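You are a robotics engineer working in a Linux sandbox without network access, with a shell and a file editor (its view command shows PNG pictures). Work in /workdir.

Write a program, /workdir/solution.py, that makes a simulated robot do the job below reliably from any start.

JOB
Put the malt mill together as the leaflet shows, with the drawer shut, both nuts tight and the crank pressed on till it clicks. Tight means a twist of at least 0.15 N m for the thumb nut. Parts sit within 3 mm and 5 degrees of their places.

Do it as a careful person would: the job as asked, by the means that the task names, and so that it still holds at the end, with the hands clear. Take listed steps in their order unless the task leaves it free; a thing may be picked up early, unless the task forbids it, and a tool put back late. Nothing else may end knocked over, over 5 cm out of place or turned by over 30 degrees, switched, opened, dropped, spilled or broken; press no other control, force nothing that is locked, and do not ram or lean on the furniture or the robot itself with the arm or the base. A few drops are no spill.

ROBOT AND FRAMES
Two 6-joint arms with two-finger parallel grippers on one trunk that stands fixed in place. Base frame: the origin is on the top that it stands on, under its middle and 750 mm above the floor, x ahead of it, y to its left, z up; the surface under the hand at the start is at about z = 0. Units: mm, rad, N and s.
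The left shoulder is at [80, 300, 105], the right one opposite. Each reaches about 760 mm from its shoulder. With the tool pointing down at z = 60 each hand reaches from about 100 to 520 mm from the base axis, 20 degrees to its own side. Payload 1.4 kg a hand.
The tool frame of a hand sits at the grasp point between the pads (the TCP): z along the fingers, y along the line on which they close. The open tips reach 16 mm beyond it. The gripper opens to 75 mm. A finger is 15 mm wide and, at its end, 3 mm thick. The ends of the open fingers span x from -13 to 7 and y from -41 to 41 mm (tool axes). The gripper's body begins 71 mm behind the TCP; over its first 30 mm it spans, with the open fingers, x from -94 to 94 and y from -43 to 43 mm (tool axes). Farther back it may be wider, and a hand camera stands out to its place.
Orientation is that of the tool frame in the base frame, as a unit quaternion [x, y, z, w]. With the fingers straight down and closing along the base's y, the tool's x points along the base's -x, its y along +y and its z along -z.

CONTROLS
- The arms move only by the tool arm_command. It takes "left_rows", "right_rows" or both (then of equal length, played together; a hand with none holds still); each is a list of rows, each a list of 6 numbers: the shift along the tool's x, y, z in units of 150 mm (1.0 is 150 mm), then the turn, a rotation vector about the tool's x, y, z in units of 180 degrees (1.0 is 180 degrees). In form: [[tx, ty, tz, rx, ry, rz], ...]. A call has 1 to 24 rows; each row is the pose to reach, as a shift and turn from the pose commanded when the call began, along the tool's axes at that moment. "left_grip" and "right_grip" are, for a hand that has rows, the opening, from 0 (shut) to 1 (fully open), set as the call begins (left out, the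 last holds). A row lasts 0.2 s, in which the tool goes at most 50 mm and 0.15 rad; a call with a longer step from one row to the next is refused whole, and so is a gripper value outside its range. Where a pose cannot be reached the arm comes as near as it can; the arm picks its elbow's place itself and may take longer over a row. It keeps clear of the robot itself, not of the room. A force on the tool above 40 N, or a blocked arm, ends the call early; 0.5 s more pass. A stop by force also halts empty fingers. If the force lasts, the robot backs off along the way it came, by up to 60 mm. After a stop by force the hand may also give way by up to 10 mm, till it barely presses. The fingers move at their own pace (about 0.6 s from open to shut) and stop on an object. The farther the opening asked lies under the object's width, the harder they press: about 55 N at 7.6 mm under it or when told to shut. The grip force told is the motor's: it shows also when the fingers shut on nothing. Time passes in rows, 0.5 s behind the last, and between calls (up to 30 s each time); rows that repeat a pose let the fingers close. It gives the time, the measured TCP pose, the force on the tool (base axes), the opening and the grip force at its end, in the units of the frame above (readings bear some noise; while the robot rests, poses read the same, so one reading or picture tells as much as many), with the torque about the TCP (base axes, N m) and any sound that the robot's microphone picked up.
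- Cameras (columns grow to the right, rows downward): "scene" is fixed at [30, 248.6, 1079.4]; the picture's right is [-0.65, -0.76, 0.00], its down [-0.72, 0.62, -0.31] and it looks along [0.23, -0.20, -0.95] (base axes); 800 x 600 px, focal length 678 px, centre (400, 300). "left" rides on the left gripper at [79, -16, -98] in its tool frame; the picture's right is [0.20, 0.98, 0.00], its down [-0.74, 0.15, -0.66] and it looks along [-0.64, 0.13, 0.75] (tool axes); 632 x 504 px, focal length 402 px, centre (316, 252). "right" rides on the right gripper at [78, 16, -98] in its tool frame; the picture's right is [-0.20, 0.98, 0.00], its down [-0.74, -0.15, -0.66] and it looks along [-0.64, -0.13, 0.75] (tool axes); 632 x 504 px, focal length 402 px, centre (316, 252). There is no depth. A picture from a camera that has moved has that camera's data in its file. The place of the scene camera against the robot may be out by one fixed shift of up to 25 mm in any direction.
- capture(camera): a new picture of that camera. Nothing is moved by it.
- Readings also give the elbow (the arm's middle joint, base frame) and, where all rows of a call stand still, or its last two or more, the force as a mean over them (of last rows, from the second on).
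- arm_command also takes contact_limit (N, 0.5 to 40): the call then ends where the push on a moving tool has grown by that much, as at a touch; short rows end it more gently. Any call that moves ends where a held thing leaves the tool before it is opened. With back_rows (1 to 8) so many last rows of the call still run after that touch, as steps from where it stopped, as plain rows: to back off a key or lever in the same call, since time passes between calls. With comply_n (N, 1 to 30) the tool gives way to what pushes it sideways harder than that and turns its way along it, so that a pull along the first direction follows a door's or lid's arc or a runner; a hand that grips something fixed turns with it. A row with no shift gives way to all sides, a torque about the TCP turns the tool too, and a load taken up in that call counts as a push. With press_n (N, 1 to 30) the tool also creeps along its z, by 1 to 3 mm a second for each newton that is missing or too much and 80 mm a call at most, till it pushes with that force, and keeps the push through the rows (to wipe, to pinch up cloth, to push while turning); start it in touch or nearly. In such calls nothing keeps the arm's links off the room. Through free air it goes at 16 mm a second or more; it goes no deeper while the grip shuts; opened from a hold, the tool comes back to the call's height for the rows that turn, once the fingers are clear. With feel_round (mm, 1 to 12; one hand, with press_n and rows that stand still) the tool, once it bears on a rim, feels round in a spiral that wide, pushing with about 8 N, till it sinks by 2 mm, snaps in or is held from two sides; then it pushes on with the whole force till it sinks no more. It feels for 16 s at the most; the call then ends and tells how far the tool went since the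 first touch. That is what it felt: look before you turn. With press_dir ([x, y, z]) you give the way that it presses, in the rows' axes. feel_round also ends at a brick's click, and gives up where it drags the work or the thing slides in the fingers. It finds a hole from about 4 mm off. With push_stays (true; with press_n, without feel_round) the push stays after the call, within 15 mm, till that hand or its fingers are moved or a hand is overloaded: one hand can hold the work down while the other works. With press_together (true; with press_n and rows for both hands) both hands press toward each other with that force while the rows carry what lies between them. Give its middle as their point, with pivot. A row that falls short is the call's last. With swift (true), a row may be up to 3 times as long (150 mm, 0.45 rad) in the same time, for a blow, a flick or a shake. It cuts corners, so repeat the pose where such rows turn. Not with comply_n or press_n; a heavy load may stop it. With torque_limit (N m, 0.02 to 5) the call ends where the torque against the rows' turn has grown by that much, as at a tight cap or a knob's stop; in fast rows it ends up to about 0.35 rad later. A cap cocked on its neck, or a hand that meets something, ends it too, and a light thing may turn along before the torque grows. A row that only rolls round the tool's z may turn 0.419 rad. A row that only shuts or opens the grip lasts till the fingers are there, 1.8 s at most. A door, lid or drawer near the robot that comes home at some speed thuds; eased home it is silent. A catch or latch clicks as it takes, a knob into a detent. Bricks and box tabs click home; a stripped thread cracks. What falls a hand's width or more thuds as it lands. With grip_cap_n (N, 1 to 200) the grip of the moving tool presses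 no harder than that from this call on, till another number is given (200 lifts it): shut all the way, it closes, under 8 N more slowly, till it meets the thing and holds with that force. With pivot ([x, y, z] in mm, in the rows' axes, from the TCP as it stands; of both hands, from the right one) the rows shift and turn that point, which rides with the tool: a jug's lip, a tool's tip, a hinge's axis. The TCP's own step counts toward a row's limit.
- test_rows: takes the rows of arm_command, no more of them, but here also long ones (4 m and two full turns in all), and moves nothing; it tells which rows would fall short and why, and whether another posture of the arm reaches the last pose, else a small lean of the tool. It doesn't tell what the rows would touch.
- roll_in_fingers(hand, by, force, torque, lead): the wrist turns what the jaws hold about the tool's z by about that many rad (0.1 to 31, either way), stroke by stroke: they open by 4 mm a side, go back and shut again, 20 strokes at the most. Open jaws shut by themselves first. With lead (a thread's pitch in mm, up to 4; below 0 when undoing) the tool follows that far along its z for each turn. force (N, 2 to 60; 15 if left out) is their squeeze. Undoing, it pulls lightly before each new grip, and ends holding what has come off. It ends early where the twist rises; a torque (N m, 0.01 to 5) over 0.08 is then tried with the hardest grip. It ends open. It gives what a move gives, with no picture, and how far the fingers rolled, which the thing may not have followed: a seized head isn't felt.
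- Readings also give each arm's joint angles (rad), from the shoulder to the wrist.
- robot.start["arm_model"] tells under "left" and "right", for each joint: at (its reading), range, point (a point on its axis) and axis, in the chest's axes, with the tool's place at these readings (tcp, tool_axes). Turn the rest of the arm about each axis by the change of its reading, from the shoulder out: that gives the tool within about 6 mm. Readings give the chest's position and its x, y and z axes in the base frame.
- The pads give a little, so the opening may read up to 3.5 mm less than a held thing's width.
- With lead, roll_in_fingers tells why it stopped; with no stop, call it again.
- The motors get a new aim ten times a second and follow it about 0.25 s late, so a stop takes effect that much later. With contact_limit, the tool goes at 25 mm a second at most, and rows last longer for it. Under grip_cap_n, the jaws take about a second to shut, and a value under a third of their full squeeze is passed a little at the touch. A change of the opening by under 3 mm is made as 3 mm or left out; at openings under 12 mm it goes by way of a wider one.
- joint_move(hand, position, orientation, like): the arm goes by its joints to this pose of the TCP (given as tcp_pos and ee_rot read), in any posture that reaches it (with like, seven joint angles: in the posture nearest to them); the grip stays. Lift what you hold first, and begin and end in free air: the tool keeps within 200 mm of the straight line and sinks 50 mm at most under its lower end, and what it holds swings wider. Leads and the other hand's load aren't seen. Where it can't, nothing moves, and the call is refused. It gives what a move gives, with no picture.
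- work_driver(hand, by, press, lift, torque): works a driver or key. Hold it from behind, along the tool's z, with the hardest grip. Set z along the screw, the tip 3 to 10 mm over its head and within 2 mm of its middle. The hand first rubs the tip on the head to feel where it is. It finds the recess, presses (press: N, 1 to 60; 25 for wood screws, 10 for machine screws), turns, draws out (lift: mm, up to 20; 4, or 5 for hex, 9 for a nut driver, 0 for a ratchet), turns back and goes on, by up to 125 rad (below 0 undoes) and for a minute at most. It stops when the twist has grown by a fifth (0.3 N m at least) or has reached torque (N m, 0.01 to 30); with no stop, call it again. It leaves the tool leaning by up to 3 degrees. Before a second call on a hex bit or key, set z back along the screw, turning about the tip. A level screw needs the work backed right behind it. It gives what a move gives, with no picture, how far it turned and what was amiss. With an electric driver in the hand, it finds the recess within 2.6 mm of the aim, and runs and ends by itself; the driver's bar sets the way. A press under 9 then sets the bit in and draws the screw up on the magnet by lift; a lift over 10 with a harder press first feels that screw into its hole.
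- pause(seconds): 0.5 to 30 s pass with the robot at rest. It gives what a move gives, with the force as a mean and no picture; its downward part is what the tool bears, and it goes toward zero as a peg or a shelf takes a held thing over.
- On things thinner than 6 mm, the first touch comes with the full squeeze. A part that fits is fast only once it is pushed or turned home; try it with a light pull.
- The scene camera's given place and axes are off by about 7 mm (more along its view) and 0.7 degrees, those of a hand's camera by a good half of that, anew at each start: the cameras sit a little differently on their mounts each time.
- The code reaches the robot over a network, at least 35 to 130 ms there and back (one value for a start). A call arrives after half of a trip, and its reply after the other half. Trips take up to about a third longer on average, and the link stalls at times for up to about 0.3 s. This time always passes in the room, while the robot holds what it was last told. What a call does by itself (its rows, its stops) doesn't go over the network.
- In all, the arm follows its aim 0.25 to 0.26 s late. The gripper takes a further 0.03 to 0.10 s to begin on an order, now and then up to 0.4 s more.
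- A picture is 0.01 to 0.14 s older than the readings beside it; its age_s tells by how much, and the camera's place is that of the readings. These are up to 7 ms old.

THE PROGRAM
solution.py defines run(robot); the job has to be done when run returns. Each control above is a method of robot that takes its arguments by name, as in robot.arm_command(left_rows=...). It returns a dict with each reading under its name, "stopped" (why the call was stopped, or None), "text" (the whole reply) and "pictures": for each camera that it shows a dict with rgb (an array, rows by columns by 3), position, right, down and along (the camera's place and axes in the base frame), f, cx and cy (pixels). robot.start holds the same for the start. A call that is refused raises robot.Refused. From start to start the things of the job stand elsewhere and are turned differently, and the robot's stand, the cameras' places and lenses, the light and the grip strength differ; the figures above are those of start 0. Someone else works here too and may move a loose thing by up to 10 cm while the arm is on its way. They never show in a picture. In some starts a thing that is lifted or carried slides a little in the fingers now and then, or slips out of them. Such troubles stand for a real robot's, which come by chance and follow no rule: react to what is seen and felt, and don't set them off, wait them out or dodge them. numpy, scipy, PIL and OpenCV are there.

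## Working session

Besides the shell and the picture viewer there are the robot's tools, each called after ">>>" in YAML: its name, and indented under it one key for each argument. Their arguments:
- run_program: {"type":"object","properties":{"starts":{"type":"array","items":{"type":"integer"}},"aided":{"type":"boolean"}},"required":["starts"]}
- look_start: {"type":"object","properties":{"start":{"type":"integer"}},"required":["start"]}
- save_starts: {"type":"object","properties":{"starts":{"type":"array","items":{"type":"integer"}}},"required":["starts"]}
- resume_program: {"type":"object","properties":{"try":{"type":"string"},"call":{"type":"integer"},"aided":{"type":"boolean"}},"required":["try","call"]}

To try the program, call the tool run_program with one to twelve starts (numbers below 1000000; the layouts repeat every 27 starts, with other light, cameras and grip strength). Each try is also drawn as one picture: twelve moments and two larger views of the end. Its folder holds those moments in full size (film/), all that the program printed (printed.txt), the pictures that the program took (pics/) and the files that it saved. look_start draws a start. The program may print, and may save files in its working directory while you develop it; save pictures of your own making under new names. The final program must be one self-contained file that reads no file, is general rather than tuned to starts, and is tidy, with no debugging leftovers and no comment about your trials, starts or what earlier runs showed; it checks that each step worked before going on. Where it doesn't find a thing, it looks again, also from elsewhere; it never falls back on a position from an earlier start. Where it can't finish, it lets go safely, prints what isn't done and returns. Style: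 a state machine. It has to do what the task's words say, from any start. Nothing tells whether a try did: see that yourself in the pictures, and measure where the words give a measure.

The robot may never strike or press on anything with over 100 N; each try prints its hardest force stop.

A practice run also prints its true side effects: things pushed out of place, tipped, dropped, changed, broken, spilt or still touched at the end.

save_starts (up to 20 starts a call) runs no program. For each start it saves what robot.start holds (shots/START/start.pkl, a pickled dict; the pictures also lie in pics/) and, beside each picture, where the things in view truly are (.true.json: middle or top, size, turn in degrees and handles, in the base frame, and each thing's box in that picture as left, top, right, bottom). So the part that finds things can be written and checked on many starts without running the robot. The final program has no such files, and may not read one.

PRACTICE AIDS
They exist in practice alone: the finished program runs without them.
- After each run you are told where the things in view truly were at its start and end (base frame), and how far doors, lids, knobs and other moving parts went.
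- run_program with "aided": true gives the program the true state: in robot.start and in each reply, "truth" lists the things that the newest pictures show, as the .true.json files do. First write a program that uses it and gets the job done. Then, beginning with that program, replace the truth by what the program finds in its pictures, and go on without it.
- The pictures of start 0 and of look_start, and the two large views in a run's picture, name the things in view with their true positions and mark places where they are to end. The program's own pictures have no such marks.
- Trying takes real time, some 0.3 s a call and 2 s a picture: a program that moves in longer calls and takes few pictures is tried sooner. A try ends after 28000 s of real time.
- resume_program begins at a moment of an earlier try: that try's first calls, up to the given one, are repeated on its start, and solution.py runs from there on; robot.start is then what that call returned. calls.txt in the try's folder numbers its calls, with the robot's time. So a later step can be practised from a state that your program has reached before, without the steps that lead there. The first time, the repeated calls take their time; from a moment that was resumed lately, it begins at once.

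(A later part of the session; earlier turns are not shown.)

View /workdir/m0.png

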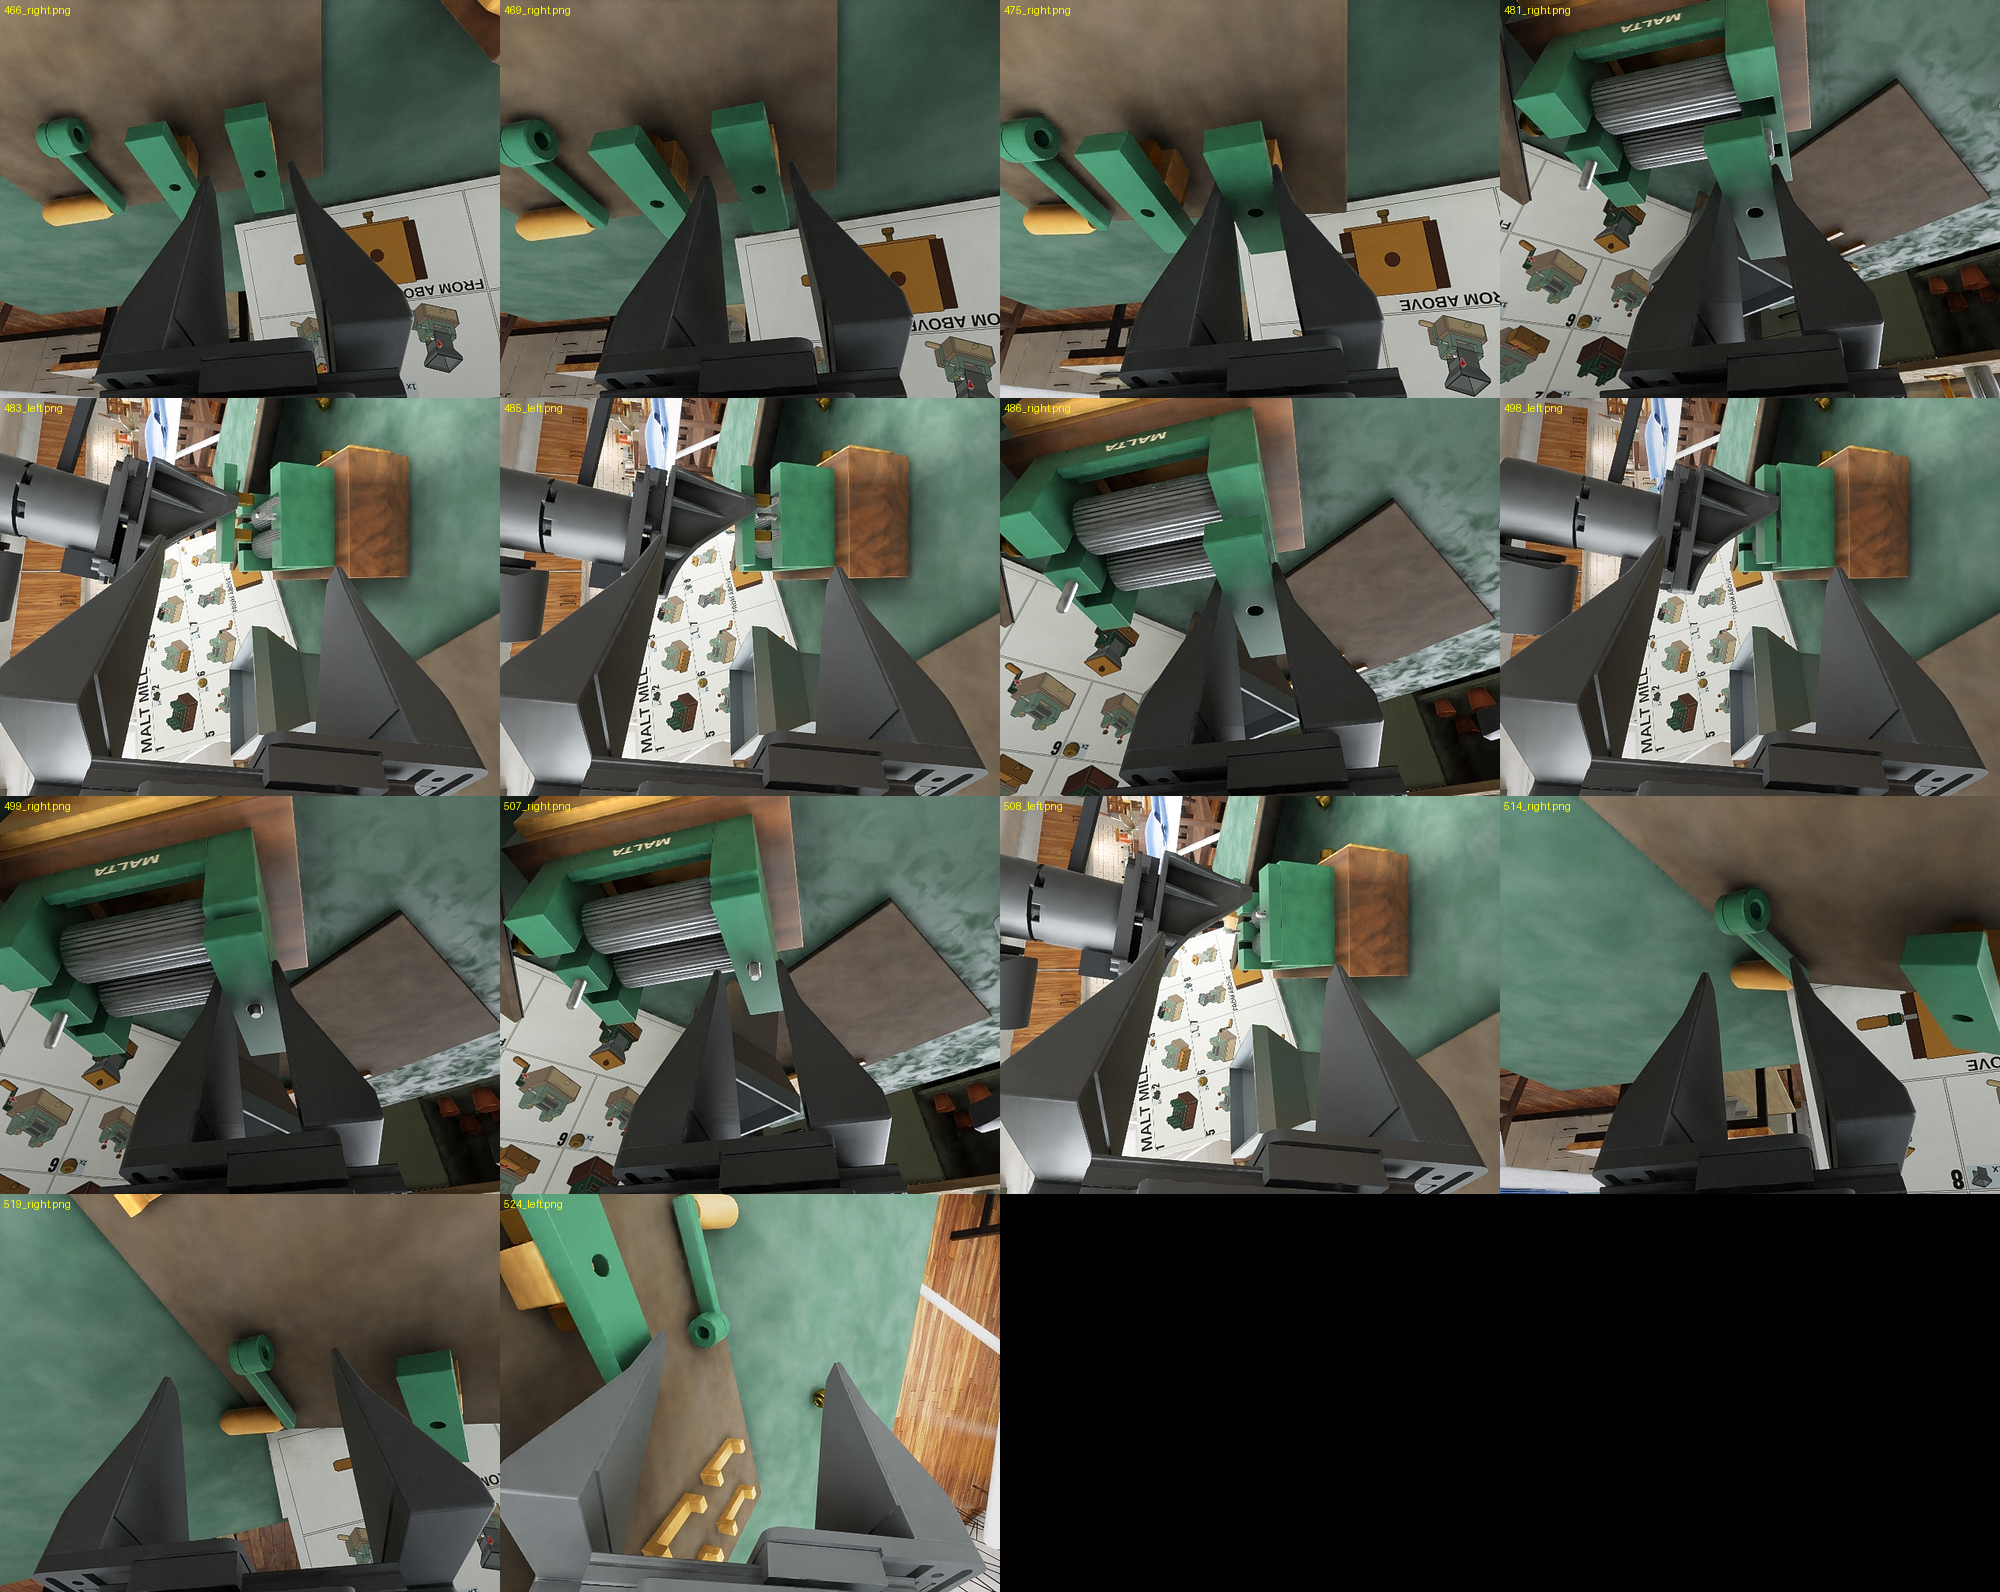

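```bash
cd /workdir; grep -n -i "cap\b\|CAP\b\|BOARD" src/20_shapes.py | head -30; sed -n '/^CAP/,/^NUT/p' src/20_shapes.py | head -30; sed -n '/^ROLLER_BOARD/,/^[A-Z_]* = /p' src/20_shapes.py | head -20; sed -n 1,200p src/70_grasps.py | grep -n "def \|class " 
```

```text
5:GREEN, PINE, BRASS, WOOD, METAL, BOARD, PAPER, ROBOT = range(8)
180:CAP = Shape([box((-11, 11), (-44, 44), (0, 12.1), GREEN)] + mirrored([box((-5.1, 5.1), (11.8, 21.5), (-19.9, 0), BRASS)], Y),
202:BOARD_TOP = 8
203:ROLLER_BOARD = Shape(
204:    [box((-120, 120), (-150, 150), (0, BOARD_TOP), BOARD)]
211:HOPPER_BOARD = Shape([box((-150, 150), (-150, 150), (0, BOARD_TOP), BOARD)]
CAP = Shape([box((-11, 11), (-44, 44), (0, 12.1), GREEN)] + mirrored([box((-5.1, 5.1), (11.8, 21.5), (-19.9, 0), BRASS)], Y),
            holes=[(12.1 * Z, Z, 3.5), (0 * Z, -Z, 3.5)], twins=HALF_TURN, ups=(Z, X, -Z))
NUT = Shape([rod("z", [(-2.7, 10.5), (7.5, 10.5)], BRASS, sides=20), rod("z", [(-7.5, 6.7), (-2.7, 6.7)], BRASS)],
ROLLER_BOARD = Shape(
    [box((-120, 120), (-150, 150), (0, BOARD_TOP), BOARD)]
    + [box((x - 10.8, x + 10.8), (80, 100), (8, 32.3), PINE) for x in (-75, -20)]
    + [rod("z", [(32.3, 2.7), (40, 2.7)], PINE, (x, 90), 8) for x in (-75, -20)]
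    + [rod("z", [(8, 2.1), (14.6, 2.1)], PINE, (-75, y), 8) for y in (-50, -110)]
    + [box((x + a, x + b), (y - 4.8, y + 4.8), (8, top), PINE) for x in (-8, 57) for y in (-60, -110)
       for a, b, top in ((-22.3, -15.6, 24.3), (15.6, 22.3, 24.3), (-22.3, 22.3, 14))], step=4)
CRADLES = (pose([(-8, -85, 30), (57, -85, 30)])[:, None] @ QUARTER_TURNS[1::2]).reshape(-1, 4, 4)
5:class Pinch:
11:    def __init__(self, shape, points, axes, width, cost=0.0, spare=8, depths=(3, 8)):
17:    def tools(self):
33:class Poke:
41:    def __init__(self, shape, point, way, flank=0):
42:        def room(tools):
88:class Seat:
96:    def __init__(self, base, poses, way, shorts=(0,), costs=0, detours=(), lean=PI):
102:    def way_in(self):
105:    def along(self, homes, distances):
110:    def thinned(self):
122:def cheapest(moves):
126:def strain(hand, tools):
135:def crowding(hand, q, opening, ignore, need):
141:def approach_path(tools):
145:def pick_costs(hand, thing, pinch, tools, need=1.2):
155:def can_take(hands, thing, T):
160:def placings(hand, thing, pinch, grasps, costs, seat, slack=0.0, need=0.8):
173:    def postures(g, t):
194:def plan(hands, thing, seat, ways=PINCHES):
```

```bash
cd /workdir; cat src/80_skills.py | sed -n 1,260p
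```

```text
# --------------------------------------------------------------------------------------- skills

FRAME_FRICTION = 14
FEET = LINK_ENDS[0, :2] * np.array([(1, 1), (0, 0), (1, -1)])      # where the arms and the trunk stand
WEIGHTS = {DRIVE_ROLLER: 5.4, SHORT_ROLLER: 5.1, HOPPER: 3}
PITCH, NUT_TORQUE, SWEEP = 1.0, 0.25, 80 * DEG      # SWEEP is the first stroke on a nut
DRAWER_ENTRY = [(6, -6, 6, 1), (6, 6, 6, 1), (-6, 6, -8, 1), (-8, 9, -9, 0.5), (-8, 13, -8, 0), (-5, 20, -4, 0), (1.4, 30, 1, 0)]
DRAWER_CAUGHT = 91      # a drawer that stays this far from home has caught at the mouth


def drawer_at_mouth(side_gap, depth, top_gap, skew):
    """The drawer's pose on the frame, given by how an upper back corner stands in the mouth and how far that corner leads."""
    return pose((71.5 - side_gap, depth - 60, 60.4 - top_gap), skew * np.array([-12, 0, 8]) * DEG) @ pose((-70.1, -54.3, -51.1))


class Worker(World):
    """The world, and the skills that change it."""

    def survey(self):
        views = []
        with self.wary(UNEXPLORED):
            for hand in self.hands:
                self.rise(hand)
            for hand in self.hands:
                self.park(hand)
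            for hand in self.hands:
                own = self.tour(hand, TABLE_SPOTS[TABLE_SPOTS[:, 1] * hand.side > -130], 11)
                self.park(hand)
                self.learn_mount(own[::2])
                views += own
        self.make_out(views)

    def make_out(self, views):
        """Finds the things in the views, the large ones first, which calibrate the arms for the small ones."""
        for view in views:
            view.place()
            view.overlook([])
        if not self.first_sight(views):
            raise Setback("the frame is not found")
        self.calibrate(views, [self.frame], ((0.6, 0.45), (0.45, 0.4), (0.3, 0.4), (0.25, 0.35)))
        self.face_frame(views)
        self.find(self.leaflet, views, (520, -250), (720, 250))
        large = [self.drawer, self.lid, self.hopper]
        for thing in large:
            self.find(thing, views)
        for board, side in zip(self.boards, (-1, 1)):
            self.find(board, views, (200, 275 * side - 175), (450, 275 * side + 175))
        self.calibrate(views, large + self.boards, ((0.3, 0.35), (0.15, 0.3)))
        self.explored = True
        for thing in (*large, *self.rollers, self.crank, *self.caps, *self.nuts):
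            if not thing.known and not self.find(thing, views):
                with contextlib.suppress(Setback):
                    self.relocate(thing)

    def neighbours(self, thing, point):
        """The other things that come near the point."""
        return [other for other in self.things if other.known and not other.rides_on(thing) and other is not self.leaflet
                and other.shape.heights(apply(inv(other.pose), point)[None]).min() < 50]

    def pick(self, move, thing):
        hand, pinch = move.hand, move.pinch
        if not hand.other.load:
            self.park(hand.other)
        hand.ready(pinch.wide)
        distances = APPROACH + np.array([0, 12, 24])
        outside = np.nan_to_num(hand.model.solve(thing.pose @ move.grasp @ back(distances)))
        k = np.where(joint_room(outside) > 0, np.minimum(hand.clearance(outside), 12), -np.inf).argmax()
        hand.travel(outside[k])
        for here, there in ((distances[k], 15), (15, 0)):
            tool = thing.pose @ move.grasp
            seen = self.look(hand, *self.neighbours(thing, tool[:3, 3]) * (there > 0), thing)
            if not hand.other.load and (thing not in seen if there and not thing.confirmed else thing.denied):
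                hand.withdraw(hand.pose, max(APPROACH - here, 5))
                self.miss(thing)
            tool = thing.pose @ move.grasp
            if np.isinf(pick_costs(hand, thing, pinch, tool[None], need=0)[0]):
                hand.withdraw(hand.pose, max(APPROACH - here, 5))
                raise Setback(f"the {thing.name} has to be taken another way")
            hand.settle(tool @ back(here), 5, 1)
            if not hand.line(tool @ back(there), 10):
                break
        arrived = (inv(hand.pose) @ tool)[2, 3] < 5
        if arrived:
            hand.settle(tool, 0.8, 2)
            if thing is self.frame:      # it does not give way to the first finger, which must come gently
                hand.grip(0, 25)
            hand.grip(0)
        if not arrived or not max(pinch.width - 4.5, 0.4 * pinch.width) < hand.opening < 1.05 * pinch.width + 2:
            if TRACE: print('   missed', arrived, hand.opening)
            hand.relax()
            hand.grip(pinch.wide)
            hand.withdraw(hand.pose, APPROACH)
            thing.doubt(NUDGED)
            if hand.other.load:
                raise Setback(f"the fingers missed the {thing.name}")
            self.miss(thing)
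        to_thing = adjoint(inv(inv(hand.pose) @ thing.pose))
        thing.attach(hand.model, to_thing @ spread((0.4, 1.5, 0.4), np.array([2.5, 1.5, 2.5]) * DEG) @ to_thing.T)
        hand.load, hand.pinch, hand.other.load, thing.confirmed = thing, pinch, None, False

    def pass_over(self, passing):
        giver, thing = passing.giving.hand, passing.giving.hand.load
        self.park(giver.other)
        giver.travel(giver.model.solve(passing.place @ inv(thing.local)))
        self.pick(passing.taking, thing)
        giver.model.burden, giver.other.model.burden = 0, giver.model.burden
        giver.grip(giver.pinch.wide)
        giver.withdraw(giver.pose, APPROACH)
        self.look(giver.other, thing)

    def lift(self, hand, shift):
        top, hand.model.burden = pose(shift) @ hand.pose, WEIGHTS.get(hand.load.shape, 1.5)
        hand.line(top, 8)
        hand.settle(top, 4, 2)
        if not self.look(hand, hand.load):
            self.look(hand, hand.load, afar=True)

    def guide(self, hand, goal, way, step=4.0, give=np.inf, most=np.inf):
        """Takes the tool along `way` to the pose `goal` in short steps, making up for the lag after each.

        It stops where it trails by `give` mm or pushes with `most` N, and returns how far it is short of the goal.
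        With a `give`, it also yields to the sides.
        """
        hand.spring = np.zeros(6)
        for _ in range(60):
            left = (goal[:3, 3] - hand.pose[:3, 3]) @ way
            if TRACE and (VERBOSE or left < 0.4 or hand.lag @ way > give): print('      left %.1f' % left, 'off', hand.pose[:3, 3] - goal[:3, 3] + left * way, '%.1f' % (gap(goal, hand.pose)[1] / DEG), 'lag', hand.lag, 'F', hand.force.round())
            if left < 0.4 or hand.lag @ way > give or -hand.force @ way > most:
                break
            if np.isfinite(give):
                hand.spring = hand.spring * 3.5 / max(norm(np.cross(hand.lag, way)), 3.5)
            aim = pose(-way * max(left - step, 0)) @ goal
            if not hand.line(between(pose(way * min(left, step)) @ hand.pose, aim, 0.6)):
                break
        return (goal[:3, 3] - hand.pose[:3, 3]) @ way

    def hover(self, move, seat):
        """Brings the load to the outer end of the seat's way, and lines it up by what both cameras see."""
        hand, thing = move.hand, move.hand.load
        things = list(dict.fromkeys([self.frame, seat.base, thing]))

        def tool(distance):
            return seat.along(move.home, distance) @ inv(thing.local)

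        self.park(hand.other)
        outside = hand.model.solve(tool(seat.length + np.array([15, 10, 5, 0])))
        hand.travel(outside[np.argmax(joint_room(outside) > 0)])
        seen = self.look(hand, *things)
        spot = seat.along(move.home, seat.length)[:3, 3]
        sight = unit(spot - hand.camera.pose[:3, 3])
        sights = [unit(sight - k * (sight @ seat.way_in) * seat.way_in) for k in range(3)]      # the second look is to be from the side
        for _ in range(2):
            seen += self.observe(hand.other, things, spot, [hand.model.solve(tool(move.short))], sights)
            if all(thing in seen for thing in things):
                break
            sights.append(unit(spot - hand.other.camera.pose[:3, 3]))
        if self.frame not in seen:
            self.miss(self.frame)
        hand.line(tool(seat.length), 5)
        for eye in (hand.other, hand):
            self.look(eye, *things)
        hand.settle(tool(seat.length), 1.2)

    def aim_anew(self, move, seat, distance, attempt):
        """Looks with both cameras and lines the load up again, `distance` from home.

        At later attempts it aims a little aside; it returns that shift.
        """
        hand, thing = move.hand, move.hand.load
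        for eye in (hand.other, hand):
            self.look(eye, *dict.fromkeys([self.frame, seat.base, thing]))
        if TRACE: print('    caught', log(inv(seat.along(move.home, distance)) @ thing.pose) * np.repeat([1, 57.3], 3))
        aside = pose(np.cross(seat.way_in, RANDOM.normal(size=3)) * min(0.2 * attempt, 1.2))
        hand.settle(aside @ seat.along(move.home, distance) @ inv(thing.local), 1.2)
        return aside

    def insert(self, move, seat):
        """Feeds the load into the seat; where it catches, it is drawn back a little and aimed anew."""
        hand, thing = move.hand, move.hand.load
        way, aside = seat.way_in, np.eye(4)
        for attempt in range(8):
            left = self.guide(hand, aside @ seat.along(move.home, move.short) @ inv(thing.local), way, give=3 + 3 * norm(way[:2]))
            if left < 1.5 + (seat.shorts.max() - move.short) * (attempt > 0):
                return
            hand.relax()
            hand.line(pose(-3 * way) @ hand.pose, 4)
            aside = self.aim_anew(move, seat, move.short + left + 3, attempt)
        raise Setback(f"the {thing.name} does not go in")

    def start_nut(self, move, seat):
        """Sets a nut on its stud and turns it, till the thread holds it against a light pull."""
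        hand, nut, aside = move.hand, move.hand.load, np.eye(4)
        for attempt in range(8):
            self.guide(hand, aside @ seat.along(move.home, move.short) @ inv(nut.local), -Z, give=3)
            self.twist(hand, self.frame.pose @ move.home, SWEEP, 0.8)
            hand.relax()
            at_rest = hand.q
            for _ in range(3):
                hand.line(pose(3 * Z) @ hand.pose, 4)
                if TRACE: print('      pull', hand.lag, hand.force.round())
                if hand.force[2] < -7 and hand.lag[2] > 2.5:
                    hand.play(np.tile(at_rest, (2, 1)), np.zeros(6))
                    return
            hand.spring = np.zeros(6)
            hand.line(seat.along(move.home, seat.length) @ inv(nut.local), 30)
            aside = self.aim_anew(move, seat, seat.length, attempt)
        raise Setback("the nut does not catch on its thread")

    def enter_drawer(self, move, seat):
        """Leads the drawer in by an upper back corner, rests that in the mouth's corner and swings the rest in after it."""
        def left():
            return (seat.along(move.home, move.short) - self.drawer.pose)[:3, 3] @ way

        hand, way = move.hand, seat.way_in
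        tools = self.frame.pose @ np.array([drawer_at_mouth(*stage) for stage in DRAWER_ENTRY]) @ inv(self.drawer.local)
        hand.settle(tools[0], 1.2)
        hand.follow(hand.model.solve(tools[1:]), 0.12)
        if left() > DRAWER_CAUGHT - move.short:      # a firmer press into the corner lifts it clear of the sill
            hand.relax()
            hand.settle(tools[3], 1.2, 2)
            hand.follow(hand.model.solve(tools[4:]), 0.12)
        for _ in range(3):
            if TRACE: print('      left', log(inv(seat.along(move.home, move.short)) @ self.drawer.pose) * np.repeat([1, 57.3], 3), 'F', hand.force.round(), 'lag', hand.lag)
            if 4 < left() < DRAWER_CAUGHT - move.short:
                hand.line(pose(min(left(), 10) * way) @ hand.pose, 4)
        if left() > 14:
            raise Setback("the drawer does not go in")

    def release(self, hand, onto, noise, retreat=RETREAT):
        thing, tool = hand.load, hand.pose
        hand.relax()
        thing.attach(onto, noise)
        hand.load, hand.model.burden = None, 0
        hand.grip(hand.pinch.loose)
        hand.settle(tool, 1.5, 1)
        hand.withdraw(tool, retreat)

    def rests(self, thing):
        """Poses at which the thing can be put down, on the most open spots: a row for each side that it can lie on."""
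        spots = np.array(list(itertools.product(range(140, 461, 10), range(-460, 461, 10), [0.0])))
        reach = norm((thing.shape.corners - thing.shape.pieces[0].mean(0))[:, :2]).max()
        room = Floor(self.solids(but=[thing]), over_boards=True).room(spots) - reach
        room[np.abs(self.beyond_boards(spots)) < 0.8 * reach + 5] = -np.inf
        spots[:, 2] = self.ground(spots)
        awkward = np.abs(norm(np.abs(spots[:, :2]) - LINK_ENDS[0, :2]) - 300)
        worth = np.minimum(room, 45) + 0.4 * np.minimum(room, 130) - 0.08 * awkward - 0.03 * norm(spots - thing.middle)
        chosen = []
        while len(chosen) < 7 and (not chosen or room[worth.argmax()] > 8 and worth.max() > -np.inf):
            chosen.append(spots[worth.argmax()])
            worth[norm(spots - chosen[-1]) < 110] = -np.inf
        lying = np.array([thing.shape.resting(up, np.inf)[0] for up in thing.shape.ups])
        return (pose(chosen)[:, None] @ about(Z, np.arange(24) * PI / 12)).reshape(-1, 4, 4) @ lying[:, None]

    def set_down(self, move, seat):
        hand, thing = move.hand, move.hand.load
        self.park(hand.other)
        hand.travel(hand.model.solve(seat.along(move.home, seat.length) @ inv(thing.local)))
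        self.look(hand, *self.neighbours(thing, move.home[:3, 3]), thing)
```

```bash
cd /workdir; sed -n 1,32p src/70_grasps.py; sed -n 55,215p src/70_grasps.py
```

```text
# --------------------------------------------------------------------------------------- grasps

class Pinch:
    """One way to take a shape: at any of the points, closing along any of the axes on `width` mm.

    The fingers open by `spare` mm a side to come and by 2 mm a side to go.
    """

    def __init__(self, shape, points, axes, width, cost=0.0, spare=8, depths=(3, 8)):
        self.shape, self.points, self.axes, self.depths = shape, points, axes, depths
        self.width, self.cost = width, cost
        self.wide, self.loose, self.shut = width + 2 * spare, max(width + 4, 12), width - 2

    def tools(self):
        """The tool's poses in the shape's axes at which only the pads touch it."""
        tools = []
        for point, axis, sign in itertools.product(self.points, self.axes, (1, -1)):
            first = unit(np.cross(axis, Y if abs(axis[2]) > 0.9 else Z))
            turned = from_axes(np.cross(sign * axis, first), sign * axis, first, point) @ about(Y, np.arange(0, 360, 7.5) * DEG)
            tools += [turned @ back(depth) for depth in self.depths]
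        tools = np.concatenate(tools)
        for opening, distance, need in ((self.width + 1.5, 0, 0.2), (self.loose, 12, 1), (self.wide, 0, 2), (self.wide, 25, 2)):
            for side in SIDES.values():
                balls = hand_balls(side, round(opening))
                centres = apply(tools @ back(distance), balls[:, :3])
                tools = tools[least_gap(centres + 1000 * Z, balls[:, 3], [(self.shape, pose(1000 * Z))]) > need]
        return tools



POKES = {DRAWER: [Poke(DRAWER, np.array([0, -81.3, 27.1]), Y), Poke(DRAWER, np.array([0, -81.3, 24]), Y, flank=7)],
         FRAME: [Poke(FRAME, np.array([-64, -12, 104]), X)]}
PINCHES = {
    FRAME: [Pinch(FRAME, [(x, y, 68) for x in range(-24, 25, 6) for y in (-45.5, 45.5)], [Y], 30, 0.5, spare=6, depths=[7]),
            Pinch(FRAME, [(x, y, 90) for x in (-53.2, 53.2) for y in (-12, 0, 12)], [X], 21.7, spare=7, depths=[8])],
    DRAWER: [Pinch(DRAWER, [(x, -54.2, 44) for x in (-15, 0, 15)], [Y], 7.9, depths=[3]),
             Pinch(DRAWER, [(x, y, 41) for x in (-67.7, 67.7) for y in (-35, -20)], [X], 4.8, 0.3, depths=[3]),
             Pinch(DRAWER, [(x, -54.2, 44) for x in (-50, -35, 35, 50)], [Y], 7.9, 0.8, depths=[3]),
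             Pinch(DRAWER, [(x, y, 41) for x in (-67.7, 67.7) for y in (0, 20, 35)], [X], 4.8, 0.8, depths=[3]),
             Pinch(DRAWER, [(x, 51.9, 41) for x in (-45, -20, 0, 20, 45)], [Y], 4.8, 0.8, depths=[3])],
    **{shape: [Pinch(shape, [(x, 0, 0)], apply(about(X, np.arange(-2, 3) * PI / 12), Y), 31.8, abs(x) / 30, spare=6, depths=(7, 11))
               for x in (-14, 0, 14)]
       for shape in (SHORT_ROLLER, DRIVE_ROLLER)},
    CAP: [Pinch(CAP, [(0, y, 6) for y in (-12, 12)], [X], 22, depths=(8, 11, 13)),
          Pinch(CAP, [(0, y, 6) for y in (-30, 30)], [X], 22, 0.5, depths=(8, 11, 13)),
          Pinch(CAP, [(0, y, 6) for y in (-34, 34)], [Z], 12.1, 1.0, spare=6, depths=(6, 10)),
          Pinch(CAP, [(0, 0, -11)], [Y], 43, 1.0, spare=6, depths=(9, 12))],
    NUT: [Pinch(NUT, [(0, 0, 2.4)], apply(about(Z, np.arange(12) * PI / 12), X), 21, depths=(8, 11)),
          Pinch(NUT, [(0, 0, -0.5)], apply(about(Z, np.arange(12) * PI / 12), X), 21, 1.0, depths=[12.5]),
          Pinch(NUT, [(0, 0, 0)], [Z], 15, 0.5, spare=6, depths=[11])],
    CRANK: [Pinch(CRANK, [(16.3, 0, -24)], [X], 6.6, spare=5, depths=(7, 10)),
            Pinch(CRANK, [(16.3, 0, -40)], [X], 6.6, 0.5, spare=5, depths=(7, 10)),
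            Pinch(CRANK, [(42, 0, -73.2)], [Z], 22, 1.5),
            Pinch(CRANK, [(10, 0, 0)], [Y], 22, 3.0, depths=[11])],
    HOPPER: [Pinch(HOPPER, [(x, y, 134) for x in (-58.3, 58.3) for y in (-15, 0, 15)], [X], 3.3, depths=[7]),
             Pinch(HOPPER, [(x, y, 134) for x in (-15, 0, 15) for y in (-58.3, 58.3)], [Y], 3.3, depths=[7]),
             Pinch(HOPPER, [(0, y, 10) for y in (-38.4, 38.4)], [Y], 3.3, 2.0, depths=[7])],
    LID: [Pinch(LID, [(0, 0, 25.3)], apply(about(Z, np.arange(12) * PI / 12), X), 22.8, depths=(5, 9)),
          Pinch(LID, apply(QUARTER_TURNS, np.array([50, 0, 0.9])), [Z], 14.2, 2.0, spare=6, depths=[8])],
}


class Seat:
    """Where a thing is to go: any of the `poses` on `base` (None for the table), at their costs.

    It comes in straight from the shift `way`, and may be let go short of home by any of `shorts` mm.
    `detours` are further poses, in its own axes at home, through which the hand must be able to take it;
    `lean` is the most that the tool may lean there.
    """

    def __init__(self, base, poses, way, shorts=(0,), costs=0, detours=(), lean=PI):
        self.base, self.poses, self.shorts, self.lean = base, np.reshape(poses, (-1, 4, 4)), np.array(shorts, float), lean
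        self.length, self.out = norm(np.array(way, float)), unit(np.array(way, float))
        self.costs, self.detours = np.broadcast_to(costs, len(self.poses)), np.reshape(detours, (-1, 4, 4))

    @property
    def way_in(self):
        return -(self.base.pose[:3, :3] @ self.out if self.base else self.out)

    def along(self, homes, distances):
        """The thing's poses on the table when it is that far from home."""
        poses = pose(np.multiply.outer(distances, self.out)) @ homes
        return self.base.pose @ poses if self.base else poses

    def thinned(self):
        """The same with only some of the cheapest poses."""
        rows = np.argsort(self.costs)[:120:3]
        return Seat(self.base, self.poses[rows], self.length * self.out, self.shorts, self.costs[rows])


Move = collections.namedtuple("Move", "cost hand pinch grasp home short")
NO_MOVE = Move(np.inf, *[None] * 5)
APPROACH, LIFT, RETREAT = 50, 35, 30
REGRASP_COST, NO_WAY = 3, 50


def cheapest(moves):
    return min(moves, key=lambda move: move.cost, default=NO_MOVE)


def strain(hand, tools):
    """A cost for each row of tool poses, from their lean and the joints' room, and the postures."""
    q = hand.model.solve(tools)
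    room = joint_room(q).min(-1)
    lean = np.arccos(np.clip(-tools[..., 0, 2, 2], -1, 1))
    reach = np.maximum(norm(tools[..., 0, :2, 3] - LINK_ENDS[0, :2] * (1, hand.side)) - 350, 0)
    return np.where(room > JOINT_SPARE, 0.6 * lean ** 2 + reach / 300 + 0.06 / np.maximum(room, JOINT_SPARE), np.inf), q


def crowding(hand, q, opening, ignore, need):
    """A cost for each row of postures, from how near the hand comes to other things."""
    room = hand.clearance(q.reshape(-1, 6), opening, [*ignore, hand.other]).reshape(q.shape[:-1]).min(-1)
    return np.where(room > need, 2 / np.clip(room, 0.8, 8), np.inf)


def approach_path(tools):
    return np.stack([tools, tools @ back(15), tools @ back(APPROACH), pose(LIFT * Z) @ tools], -3)


def pick_costs(hand, thing, pinch, tools, need=1.2):
    """What it costs to take the thing with the tool at each of these poses."""
    costs, q = strain(hand, approach_path(tools))
    for postures, opening in ((q[:, :3], pinch.wide), (q[:, :1], pinch.shut)):
        rows = np.isfinite(costs)
        if rows.any():
            costs[rows] += crowding(hand, postures[rows], opening, [thing], need) / 2
    return costs


def can_take(hands, thing, T):
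    """Whether some hand could take the thing if it lay at T."""
    return any(np.isfinite(pick_costs(hand, thing, pinch, T @ pinch.tools[::5])).any() for pinch in PINCHES[thing.shape] for hand in hands)


def placings(hand, thing, pinch, grasps, costs, seat, slack=0.0, need=0.8):
    """For each grasp, which costs `costs` to begin with, the cheapest Move that ends at the seat.

    Moves that would cost `slack` more than the best one are passed over.
    """
    homes, shorts = (a.ravel() for a in np.meshgrid(np.arange(len(seat.poses)), seat.shorts))
    distances = shorts[:, None] + np.outer(seat.length - shorts, [0, 0.25, 0.6, 1])
    path = np.concatenate([seat.along(seat.poses[homes, None], distances), seat.along(seat.poses[homes, None], 0) @ seat.detours], 1)
    fixed = seat.costs[homes] + 4 * (shorts - shorts.min()) / seat.length
    if seat.base:
        points = apply(path, thing.shape.skin[::3]).reshape(len(path), -1, 3)
        fixed[least_gap(points, np.zeros(points.shape[1]), hand.world.solids(but=[thing, *hand.world.mill])) < 0] = np.inf

    def postures(g, t):
        tools = path[t] @ grasps[g, None]
        costs, q = strain(hand, np.concatenate([tools, tools[:, :1] @ back(RETREAT)], 1))
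        return np.where(-tools[:, 0, 2, 2] >= np.cos(seat.lean), costs, np.inf), q

    least = np.add.outer(costs, fixed)
    for pairs in np.array_split(np.argwhere(np.isfinite(least)), least.size // 8000 + 1):
        if len(pairs):
            least[*pairs.T] += postures(*pairs.T)[0]
    order = np.argsort(least, axis=None)[:min(np.isfinite(least).sum(), 2400)]
    total = np.full(least.shape, np.inf)
    for k in range(0, len(order), 80):
        g, t = np.unravel_index(order[k:k + 80], least.shape)
        if least[g[0], t[0]] + 0.5 > total.min() + slack:
            break
        q = postures(g, t)[1]
        crowded = crowding(hand, q, pinch.loose, [thing], need) + crowding(hand, q[:, :1], pinch.shut, [thing], need)
        total[g, t] = least[g, t] + crowded / 2
    return [Move(row[t], hand, pinch, grasp, seat.poses[homes[t]], shorts[t]) for row, t, grasp in zip(total, total.argmin(1), grasps)]


def plan(hands, thing, seat, ways=PINCHES):
    """The cheapest way to take the thing to the seat in one grasp; its cost is inf if there is none."""
    best = NO_MOVE
    for pinch, hand in itertools.product(ways[thing.shape], hands):
        costs = pick_costs(hand, thing, pinch, thing.pose @ pinch.tools) + pinch.cost
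        rows = costs < best.cost - 0.5
        if rows.any():
            best = cheapest([best, *placings(hand, thing, pinch, pinch.tools[rows], costs[rows], seat)])
    return best


def plan_held(hand, seat):
    """The cheapest way to the seat for what the hand holds."""
    return placings(hand, hand.load, hand.pinch, inv(hand.load.local)[None], np.zeros(1), seat, need=-0.7)[0]


def stopovers(hands, thing, rests, seat):
    """A seat of poses at which to put the thing down, each costed by the rest of the way from there, in however many more grasps.

    `rests` has a row of poses for each side that the thing can lie on.
    """
    # A nut may be let go tipped, which lets the hand turn it farther over; it then drops flat.
```

```bash
cd /workdir; sed -n 260,420p src/80_skills.py
```

```text
        self.look(hand, *self.neighbours(thing, move.home[:3, 3]), thing)
        hand.line(seat.along(move.home, move.short + 8) @ inv(thing.local), 8)
        hand.spring = np.zeros(6)
        self.guide(hand, seat.along(move.home, move.short - 4) @ inv(thing.local), -Z, give=2.5)
        self.release(hand, None, spread(1, 2 * DEG), APPROACH)
        thing.local = levelled(thing.pose, max(thing.shape.ups, key=lambda up: thing.pose[2, :3] @ up))
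        if not self.look(hand, thing):
            thing.lose()

    def put_aside(self, hand):
        """Puts the load down wherever it can be, if need be from a little height."""
        seat = Seat(None, self.rests(hand.load), 25 * Z, (0, 8, 16))
        move = plan_held(hand, seat)
        if np.isinf(move.cost):
            raise Setback("no place is found to put it down")
        self.set_down(move, seat)

    def touch(self, move, thing):
        """Brings the shut fingertips to stand just before the thing."""
        hand, things = move.hand, dict.fromkeys([self.frame, thing])
        hand.ready(0)
        hand.travel(hand.model.solve(thing.pose @ move.grasp @ back(APPROACH)))
        self.look(hand, *things)
        hand.line(thing.pose @ move.grasp @ back(10), 10)
        self.look(hand, *things)
        hand.settle(thing.pose @ move.grasp, 1.5, 3)

    def shut_drawer(self, drawer, home):
        """Pushes the drawer gently home with the fingertips."""
        seat = Seat(self.frame, home, -Y * max((home - drawer.local)[1, 3], 1))
        move = plan(self.hands, drawer, seat, POKES)
        if not move.hand:
            raise Setback("no hand can push the drawer")
        hand, way = move.hand, seat.way_in
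        self.park(hand.other)
        self.touch(move, drawer)
        left = self.guide(hand, pose((Poke.STAND_OFF + 8) * way) @ seat.along(home, 0) @ move.grasp, way, 6, most=12)
        hand.relax()
        hand.withdraw(pose(-8 * way) @ hand.pose, 20)
        drawer.put(pose(-max(left - 8, 0) * Y) @ home, spread((1, 3, 1), DEG), self.frame)

    def best_shove(self, thing):
        """The Move with which the fingertips push a thing to an open spot near by, if possible one where it can be taken."""
        shape, moves = thing.shape, []
        floor = Floor(self.solids(but=[thing]), over_boards=self.ground(thing.middle[None])[0] > 0)
        distances, heart = np.arange(0, 131, 10), shape.pieces[0].mean(0)
        for way in apply(about(Z, np.arange(16) * PI / 8), X):
            points = apply(thing.pose, shape.skin) + np.outer(distances, way)[:, None]
            room, middles = floor.room(points).min(1), points.mean(1)[:, :2]
            by_robot = np.maximum(160 - np.min([norm(middles - foot) for foot in FEET], 0), 0) + np.maximum(120 - middles[:, 0], 0)
            worth = (np.minimum(room, 50) - 0.15 * distances - by_robot)[:np.cumprod(room >= min(room[0] - 2, 4)).sum()]
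            if len(worth) > 4:
                k, own_way = 4 + worth[4:].argmax(), way @ thing.pose[:3, :3]
                end = pose(distances[k] * way) @ thing.pose
                poke = Poke(shape, heart + own_way * ((shape.corners - heart) @ own_way).min(), own_way)
                seat = Seat(None, end, -distances[k] * way, costs=(50 - worth[k]) / 15 + 5 * (not can_take(self.hands, thing, end)))
                moves.append(plan(self.hands, thing, seat, {shape: [poke]}))
        return cheapest(moves)

    def shove(self, thing):
        """Pushes a thing that no hand can take out into the open."""
        move = self.best_shove(thing)
        if not move.hand:
            raise Setback(f"no hand can get at the {thing.name}")
        hand, shift = move.hand, (move.home - thing.pose)[:3, 3]
        self.park(hand.other)
        self.touch(move, thing)
        self.guide(hand, pose(shift + Poke.STAND_OFF * unit(shift)) @ thing.pose @ move.grasp, unit(shift), 8, most=12)
        hand.relax()
        hand.withdraw(hand.pose, APPROACH)
        thing.local = move.home
        thing.lose()

    def back_up(self, hand):
        """Sets the hand's fingertips against the frame's far end, if they can get there.  Returns whether they did."""
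        poke = POKES[FRAME][0]
        costs = pick_costs(hand, self.frame, poke, self.frame.pose @ poke.tools) + poke.cost
        for g in np.argsort(costs)[:min(np.isfinite(costs).sum(), 60)]:
            tool = self.frame.pose @ poke.tools[g]
            if hand.clearance(hand.model.solve(tool @ back(np.array([0, APPROACH]))), 0, self.mill).min() > 25:
                self.touch(Move(0, hand, poke, poke.tools[g], None, 0), self.frame)
                way = self.frame.pose[:3, 0]
                self.guide(hand, pose((Poke.STAND_OFF + 4) * way) @ self.frame.pose @ poke.tools[g], way, most=6)
                return True
        return False

    def press_on(self, move, seat):
        """Sets the crank on its shaft and presses ever harder till it clicks, the other hand pressing back on the frame."""
        hand, way, self.sounds = move.hand, seat.way_in, ""
        self.insert(move, seat)
        backed = self.back_up(hand.other)
        start = hand.pose[:3, 3]
        try:
            for _ in range(20):
                push = -hand.force @ way
                if TRACE: print('      press %.1f %.1f' % (push, hand.other.force @ way), hand.pose[:3, 3] - start, hand.force.round())
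                if "snap" in self.sounds or "click" in self.sounds:
                    return
                if push > 36 or (hand.pose[:3, 3] - start) @ way > 30:
                    break
                if backed and hand.other.force @ way < push - 9:
                    hand.other.bear(-4 * way, hand.other.pose[:3, 3] + 16 * hand.other.pose[:3, 2])
                hand.bear(3.5 * way, self.crank.pose[:3, 3])
            raise Setback("the crank does not click")
        finally:
            hand.relax(0.5)
            if backed:
                hand.other.relax()
                hand.other.withdraw(pose(8 * way) @ hand.other.pose, RETREAT)
            hand.relax()

    def best_haul(self, path):
        """The Move that takes the frame farthest along the path, and how many of the path's poses it gets through."""
        best = -np.inf, NO_MOVE, 0
        for hand, pinch in itertools.product(self.hands, PINCHES[FRAME]):
            costs = pick_costs(hand, self.frame, pinch, self.frame.pose @ pinch.tools, need=3) + pinch.cost
            for grasp, cost in zip(pinch.tools[np.isfinite(costs)], costs[np.isfinite(costs)]):
                strains, q = strain(hand, path[:, None] @ grasp @ back(np.array([0, APPROACH])))
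                count = np.isfinite(np.cumsum(strains)).sum()
                if count > 2 and count / 3 - cost > best[0]:
                    count = np.cumprod(hand.clearance(q[:count, 0], pinch.wide, [*self.mill, hand.other]) > 5).sum()
                    gain = count / 3 - cost - 0.2 * strains[:count].max(initial=0)
                    if count > 2 and gain > best[0]:
                        best = gain, Move(cost, hand, pinch, grasp, None, 0), count
        return best[1:]

    def drag(self, move, path):
        """Slides the frame along the path."""
        frame = self.frame
        hand, start = move.hand, frame.pose
        self.pick(move, frame)
        path = path @ inv(start) @ frame.pose
        grasp, more_force, more_twist = inv(frame.local), np.zeros(3), 0
        try:
            for k in range(0, len(path) + 8, 3):
                part, to_come = path[min(k, len(path) - 2):k + 4], path[min(k + 1, len(path) - 1):k + 4]
                shift, turn = (part[-1] - part[0])[:3, 3], log(inv(part[0]) @ part[-1])[5] * Slides.ARM
                force, twist = (FRAME_FRICTION * value / np.hypot(norm(shift), turn) for value in (shift, turn))
                lever = frame.pose[:3, 3] + 65 * Z - hand.pose[:3, 3]      # pushed as if this low, it does not tip
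                torque = (twist * Slides.ARM * Z + np.cross(lever, force + more_force)) / 1000 + more_twist * Z
                moved = hand.exert(to_come @ grasp, force + more_force, torque)
                # The frame stays flat, however the tool gives; the lag tells how much more push it takes.
                aim = part[-1] @ grasp
                lag, askew = (aim - hand.pose)[:3, 3], log(aim @ inv(hand.pose))[3:]
                frame.local = inv(hand.pose) @ pose(aim[:3, 3] - lag * (1, 1, 0), -askew * Z) @ pose(-aim[:3, 3]) @ part[-1]
                more_force, more_twist = more_force + 0.25 * lag * (1, 1, 0), more_twist + 3 * askew[2]
                if TRACE: print('      drag lag', lag, askew / DEG, 'F', (force + more_force).round(), torque, 'read', hand.force.round(), hand.torque, '%.1f' % hand.opening, dev_truth(self, frame))
                if not moved or norm(askew) > 9 * DEG or norm(lag) > 25 or lag[2] < -7 or norm(more_force) > 20:
                    raise Setback("the frame does not slide as it should")
                if k + 4 >= len(path) and norm(lag) < 5:
                    break
        finally:
            if hand.load:
                for _ in range(2):
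                    hand.exert((frame.pose @ grasp)[None], np.zeros(3))
                hand.spring = np.zeros(6)
                frame.local = inv(hand.pose) @ pose(-frame.pose[2, 3] * Z) @ levelled(frame.pose)
                self.release(hand, None, spread(3, 3 * DEG), APPROACH)
                self.leave(frame)
                if not self.look(hand, frame):
                    self.confirm(frame)
```

```bash
cd /workdir; python3 -c "
from PIL import Image
a=Image.open('runs/069_start226/pics/483_left.png').convert('RGB').crop((220,60,380,240)).resize((800,900),Image.LANCZOS)
b=Image.open('runs/069_start226/pics/475_right.png').convert('RGB').crop((220,130,420,355)).resize((800,900),Image.LANCZOS)
m=Image.new('RGB',(1600,900));m.paste(a,(0,0));m.paste(b,(800,0));m.save('m0.png')"; grep -n "class Job" -A175 src/90_job.py | cut -c1-170
```

```text
31:class Job(Worker):
32-    """The state machine: each state is a method that returns the next one."""
33-    PATIENCE = 90     # the effort spent on one task: a state counts 1, a setback other than a slip 8
34-
35-    def __init__(self, robot):
36-        super().__init__(robot)
37-        self.tasks = self.list_tasks()
38-        self.task, self.move, self.stand, self.stood_for = self.tasks[0], None, None, None
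39-        self.misses = 0      # how often the present grasp has been tried at the seat
40-        self.state = self.look_round
41-
42-    def list_tasks(self):
43-        frame, (drive, short) = self.frame, self.rollers
44-        mouth = inv(DRAWER_HOME) @ drawer_at_mouth(*DRAWER_ENTRY[0])
45-        drawer_seat = Seat(frame, DRAWER_HOME, -122 * Y, [45, 55, 65], detours=mouth)
46-        roller_seats = [Seat(frame, pose((0, y, AXLE_Z)) @ turns[:, None] @ ROLLS, 46 * Z, [0, 6, 11, 15, 18, 21])
47-                        for y, turns in ((-SLOT_Y, HALF_TURN[:1]), (SLOT_Y, HALF_TURN))]
48-        cap_seats = [Seat(frame, pose((x, 0, CHEEK_TOP)) @ HALF_TURN, 26 * Z, [0, 3, 6, 9]) for x in (-STUD_X, STUD_X)]
49-        nut_seats = [Seat(frame, pose((x, 0, 152.2)) @ about(Z, TURNS), 14 * Z, [4.5], detours=about(Z, -SWEEP), lean=50 * DEG)
50-                     for x in (-STUD_X, STUD_X)]
51-        return [
52-            Task("the drawer", [self.drawer], drawer_seat, self.enter_drawer, self.shut_drawer, (2.4, 4.5)),
53-            *(Task("the " + roller.name, [roller], seat, self.insert, within=(6, 8))      # a roller that is not home hangs far higher
54-              for roller, seat in zip((drive, short), roller_seats)),
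55-            *(Task("a bearing cap", self.caps, seat, self.insert) for seat in cap_seats),
56-            *(Task("a thumb nut", self.nuts, seat, self.start_nut, self.screw, (2, 8)) for seat in nut_seats),
57-            Task("the crank", [self.crank], Seat(drive, pose(92.3 * X) @ about(X, CRANK_TURNS), 20 * X, [3], CRANK_COSTS), self.press_on),
58-            Task("the hopper", [self.hopper], Seat(frame, pose(LEDGE_Z * Z) @ HALF_TURN, 82 * Z, [0, 4]), self.insert),
59-            Task("the lid", [self.lid], Seat(self.hopper, pose(143 * Z) @ QUARTER_TURNS, 19 * Z, [0, 2]), self.insert)]
60-
61-    def run(self):
62-        while self.state:
63-            if TRACE: dev_state(self)
64-            self.task.effort += 1
65-            try:
66-                self.state = self.state()
67-            except Exception as setback:
68-                if TRACE and not isinstance(setback, Setback): __import__('traceback').print_exc(file=sys.stdout)
69-                print(f"{self.task.label}: {setback}")
70-                self.task.effort += 0 if isinstance(setback, Slip) else 8
71-                self.state = self.choose
72-            if self.task.effort > self.PATIENCE and self.state in (self.choose, self.fasten) and not self.task.done:
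73-                self.state = self.give_up
74-
75-    @property
76-    def holder(self):
77-        return next((hand for hand in self.hands if hand.load), None)
78-
79-    # ---- states
80-
81-    def look_round(self):
82-        self.survey()
83-        return self.choose
84-
85-    def choose(self):
86-        """Works out, from what is known, what is to be done next."""
87-        if not self.explored:
88-            return self.look_round
89-        task = next((task for task in self.tasks if not task.done), None)
90-        if not task:
91-            return self.finish if self.task is self.tasks[0] else self.check_drawer
92-        self.task = task
93-        if not self.frame.known:
94-            self.relocate(self.frame)
95-        if self.holder:
96-            return self.carry
97-        if task.fed:
98-            return self.check
99-        task.parts = [part for part in task.parts if part not in self.fitted]
100-        for part in task.parts:
101-            if not part.known:
102-                self.relocate(part)
103-        if task in self.tasks[:2] and self.stood_for is not task:
104-            return self.stand_frame
105-        return self.fetch
106-
107-    def stand_frame(self):
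108-        """Slides the frame to where the drawer can be put in, and then to where the rest of the work is within reach."""
109-        slides = Slides(self.solids(but=self.mill), self.frame.pose)
110-        if self.stand is None:
111-            work = self.work_stand(slides)
112-            self.stand = slides.stands[self.drawer_stand(slides, work) if self.task is self.tasks[0] else work]
113-            if TRACE: print('   stand', self.stand[:2, 3], log(self.stand)[5] / DEG, 'from', self.frame.pose[:2, 3], log(self.frame.pose)[5] / DEG)
114-        far, turn = gap(self.frame.pose, self.stand)
115-        path = slides.path(slides.nearest(self.stand))
116-        move, count = self.best_haul(path) if far > 12 or turn > 7 * DEG else (NO_MOVE, 0)
117-        if TRACE and count: print('   haul', move.hand.name, '%.1f' % move.cost, move.grasp[:3, 3], lean(self.frame.pose @ move.grasp), count, len(path))
118-        if count:
119-            self.drag(move, path[:count])
120-            return self.choose
121-        self.stand, self.stood_for = None, self.task
122-        return self.check_drawer if self.drawer in self.fitted else self.choose
123-
124-    def fetch(self):
125-        """Picks up a part, with a grasp that takes it to its seat or else to a stopover."""
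126-        task = self.task
127-        for thing in (*task.parts, task.seat.base):
128-            if thing.shape.spin is X:
129-                thing.relabel(about(X, np.arctan2(-thing.pose[2, 1], thing.pose[2, 2])))
130-        move, part = min(((plan(self.hands, part, task.seat), part) for part in task.parts), key=lambda option: option[0].cost)
131-        for thing in task.parts if move.cost > 2 * REGRASP_COST else []:
132-            rests = stopovers(self.hands, thing, self.rests(thing), task.seat)
133-            option = plan(self.hands, thing, rests)
134-            for goal in (task.seat, rests.thinned()):
135-                if goal is task.seat or option.cost > NO_WAY:
136-                    option = cheapest([option, *(plan_handover(hand, thing, goal) for hand in self.hands)])
137-            if option.cost < move.cost:
138-                move, part = option, thing
139-        if not move.hand:
140-            part = task.parts[0]
141-            task.parts = task.parts[::-1]
142-            if not part.confirmed:
143-                self.miss(part, "cannot be taken where it lies")
144-            part.confirmed = False
145-            self.shove(part)
146-            return self.choose
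147-        if TRACE: print('   fetch', part.name, '%.1f' % move.cost, move.hand.name, move.grasp[:3, 3], 'lean', lean(part.pose @ move.grasp), 'stopover' if move.cost > 
148-        task.part, self.misses = part, 0
149-        seated = part.rides_on(self.frame)
150-        self.pick(move, part)
151-        self.lift(move.hand, -task.seat.length * task.seat.way_in if seated else LIFT * Z)
152-        return self.carry
153-
154-    def carry(self):
155-        """Takes what is held to its seat; if that cannot be done well, passes it to the other hand or puts it down to be taken anew."""
156-        hand, thing, seat = self.holder, self.holder.load, self.task.seat
157-        self.move = plan_held(hand, seat) if self.misses < 2 else NO_MOVE
158-        if self.move.cost > 2 * REGRASP_COST:
159-            rests = stopovers(self.hands, thing, self.rests(thing), seat)
160-            stopover = plan_held(hand, rests)
161-            holds = [Move(0, hand, hand.pinch, inv(thing.local), None, 0)] * (self.misses < 2)
162-            passing = handover(thing, holds, seat)
163-            if min(self.move.cost, stopover.cost, passing.cost) > NO_WAY:
164-                passing = handover(thing, holds, rests.thinned())
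165-            if TRACE: print('   regrasp %.1f stopover %.1f passing %.1f' % (self.move.cost, stopover.cost, passing.cost), *([stopover.home[:3, 3], stopover.home[2, :3
166-            if passing.cost < min(stopover.cost, self.move.cost):
167-                self.misses += 1
168-                self.pass_over(passing)
169-                self.misses = 0
170-                return self.carry
171-            if stopover.cost < self.move.cost:
172-                self.set_down(stopover, rests)
173-                return self.choose
174-        if np.isinf(self.move.cost):
175-            self.put_aside(hand)
176-            return self.choose
177-        self.misses += 1
178-        self.hover(self.move, seat)
179-        return self.feed
180-
181-    def feed(self):
182-        task, move, seat, part = self.task, self.move, self.task.seat, self.task.part
183-        try:
184-            task.feed(move, seat)
185-        except Setback:
186-            if move.hand.load:
187-                move.hand.relax()
188-                left = (seat.along(move.home, seat.length) - part.pose)[:3, 3] @ seat.way_in
189-                self.lift(move.hand, left * seat.way_in)
190-            else:      # it may have stayed in its seat
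191-                part.put(inv(self.frame.pose) @ seat.along(move.home, move.short), NUDGED, self.frame)
192-                task.fed, task.fast = True, not task.fasten and part is not self.crank
193-                move.hand.relax()
194-                move.hand.grip(move.pinch.loose)
195-                move.hand.withdraw(move.hand.pose, RETREAT)
196-            raise
197-        task.fed, task.fast = True, not task.fasten
198-        self.release(move.hand, self.frame, spread(0.7, DEG))
199-        if task.fasten:
200-            self.look(move.hand.other, self.frame, part)
201-            return self.fasten
202-        if part is self.crank:
203-            part.put(CRANK_HOME, SWUNG, self.frame)
204-        else:
205-            part.put(move.home, spread(1.5, 1.5 * DEG), seat.base)
206-        return self.check
```

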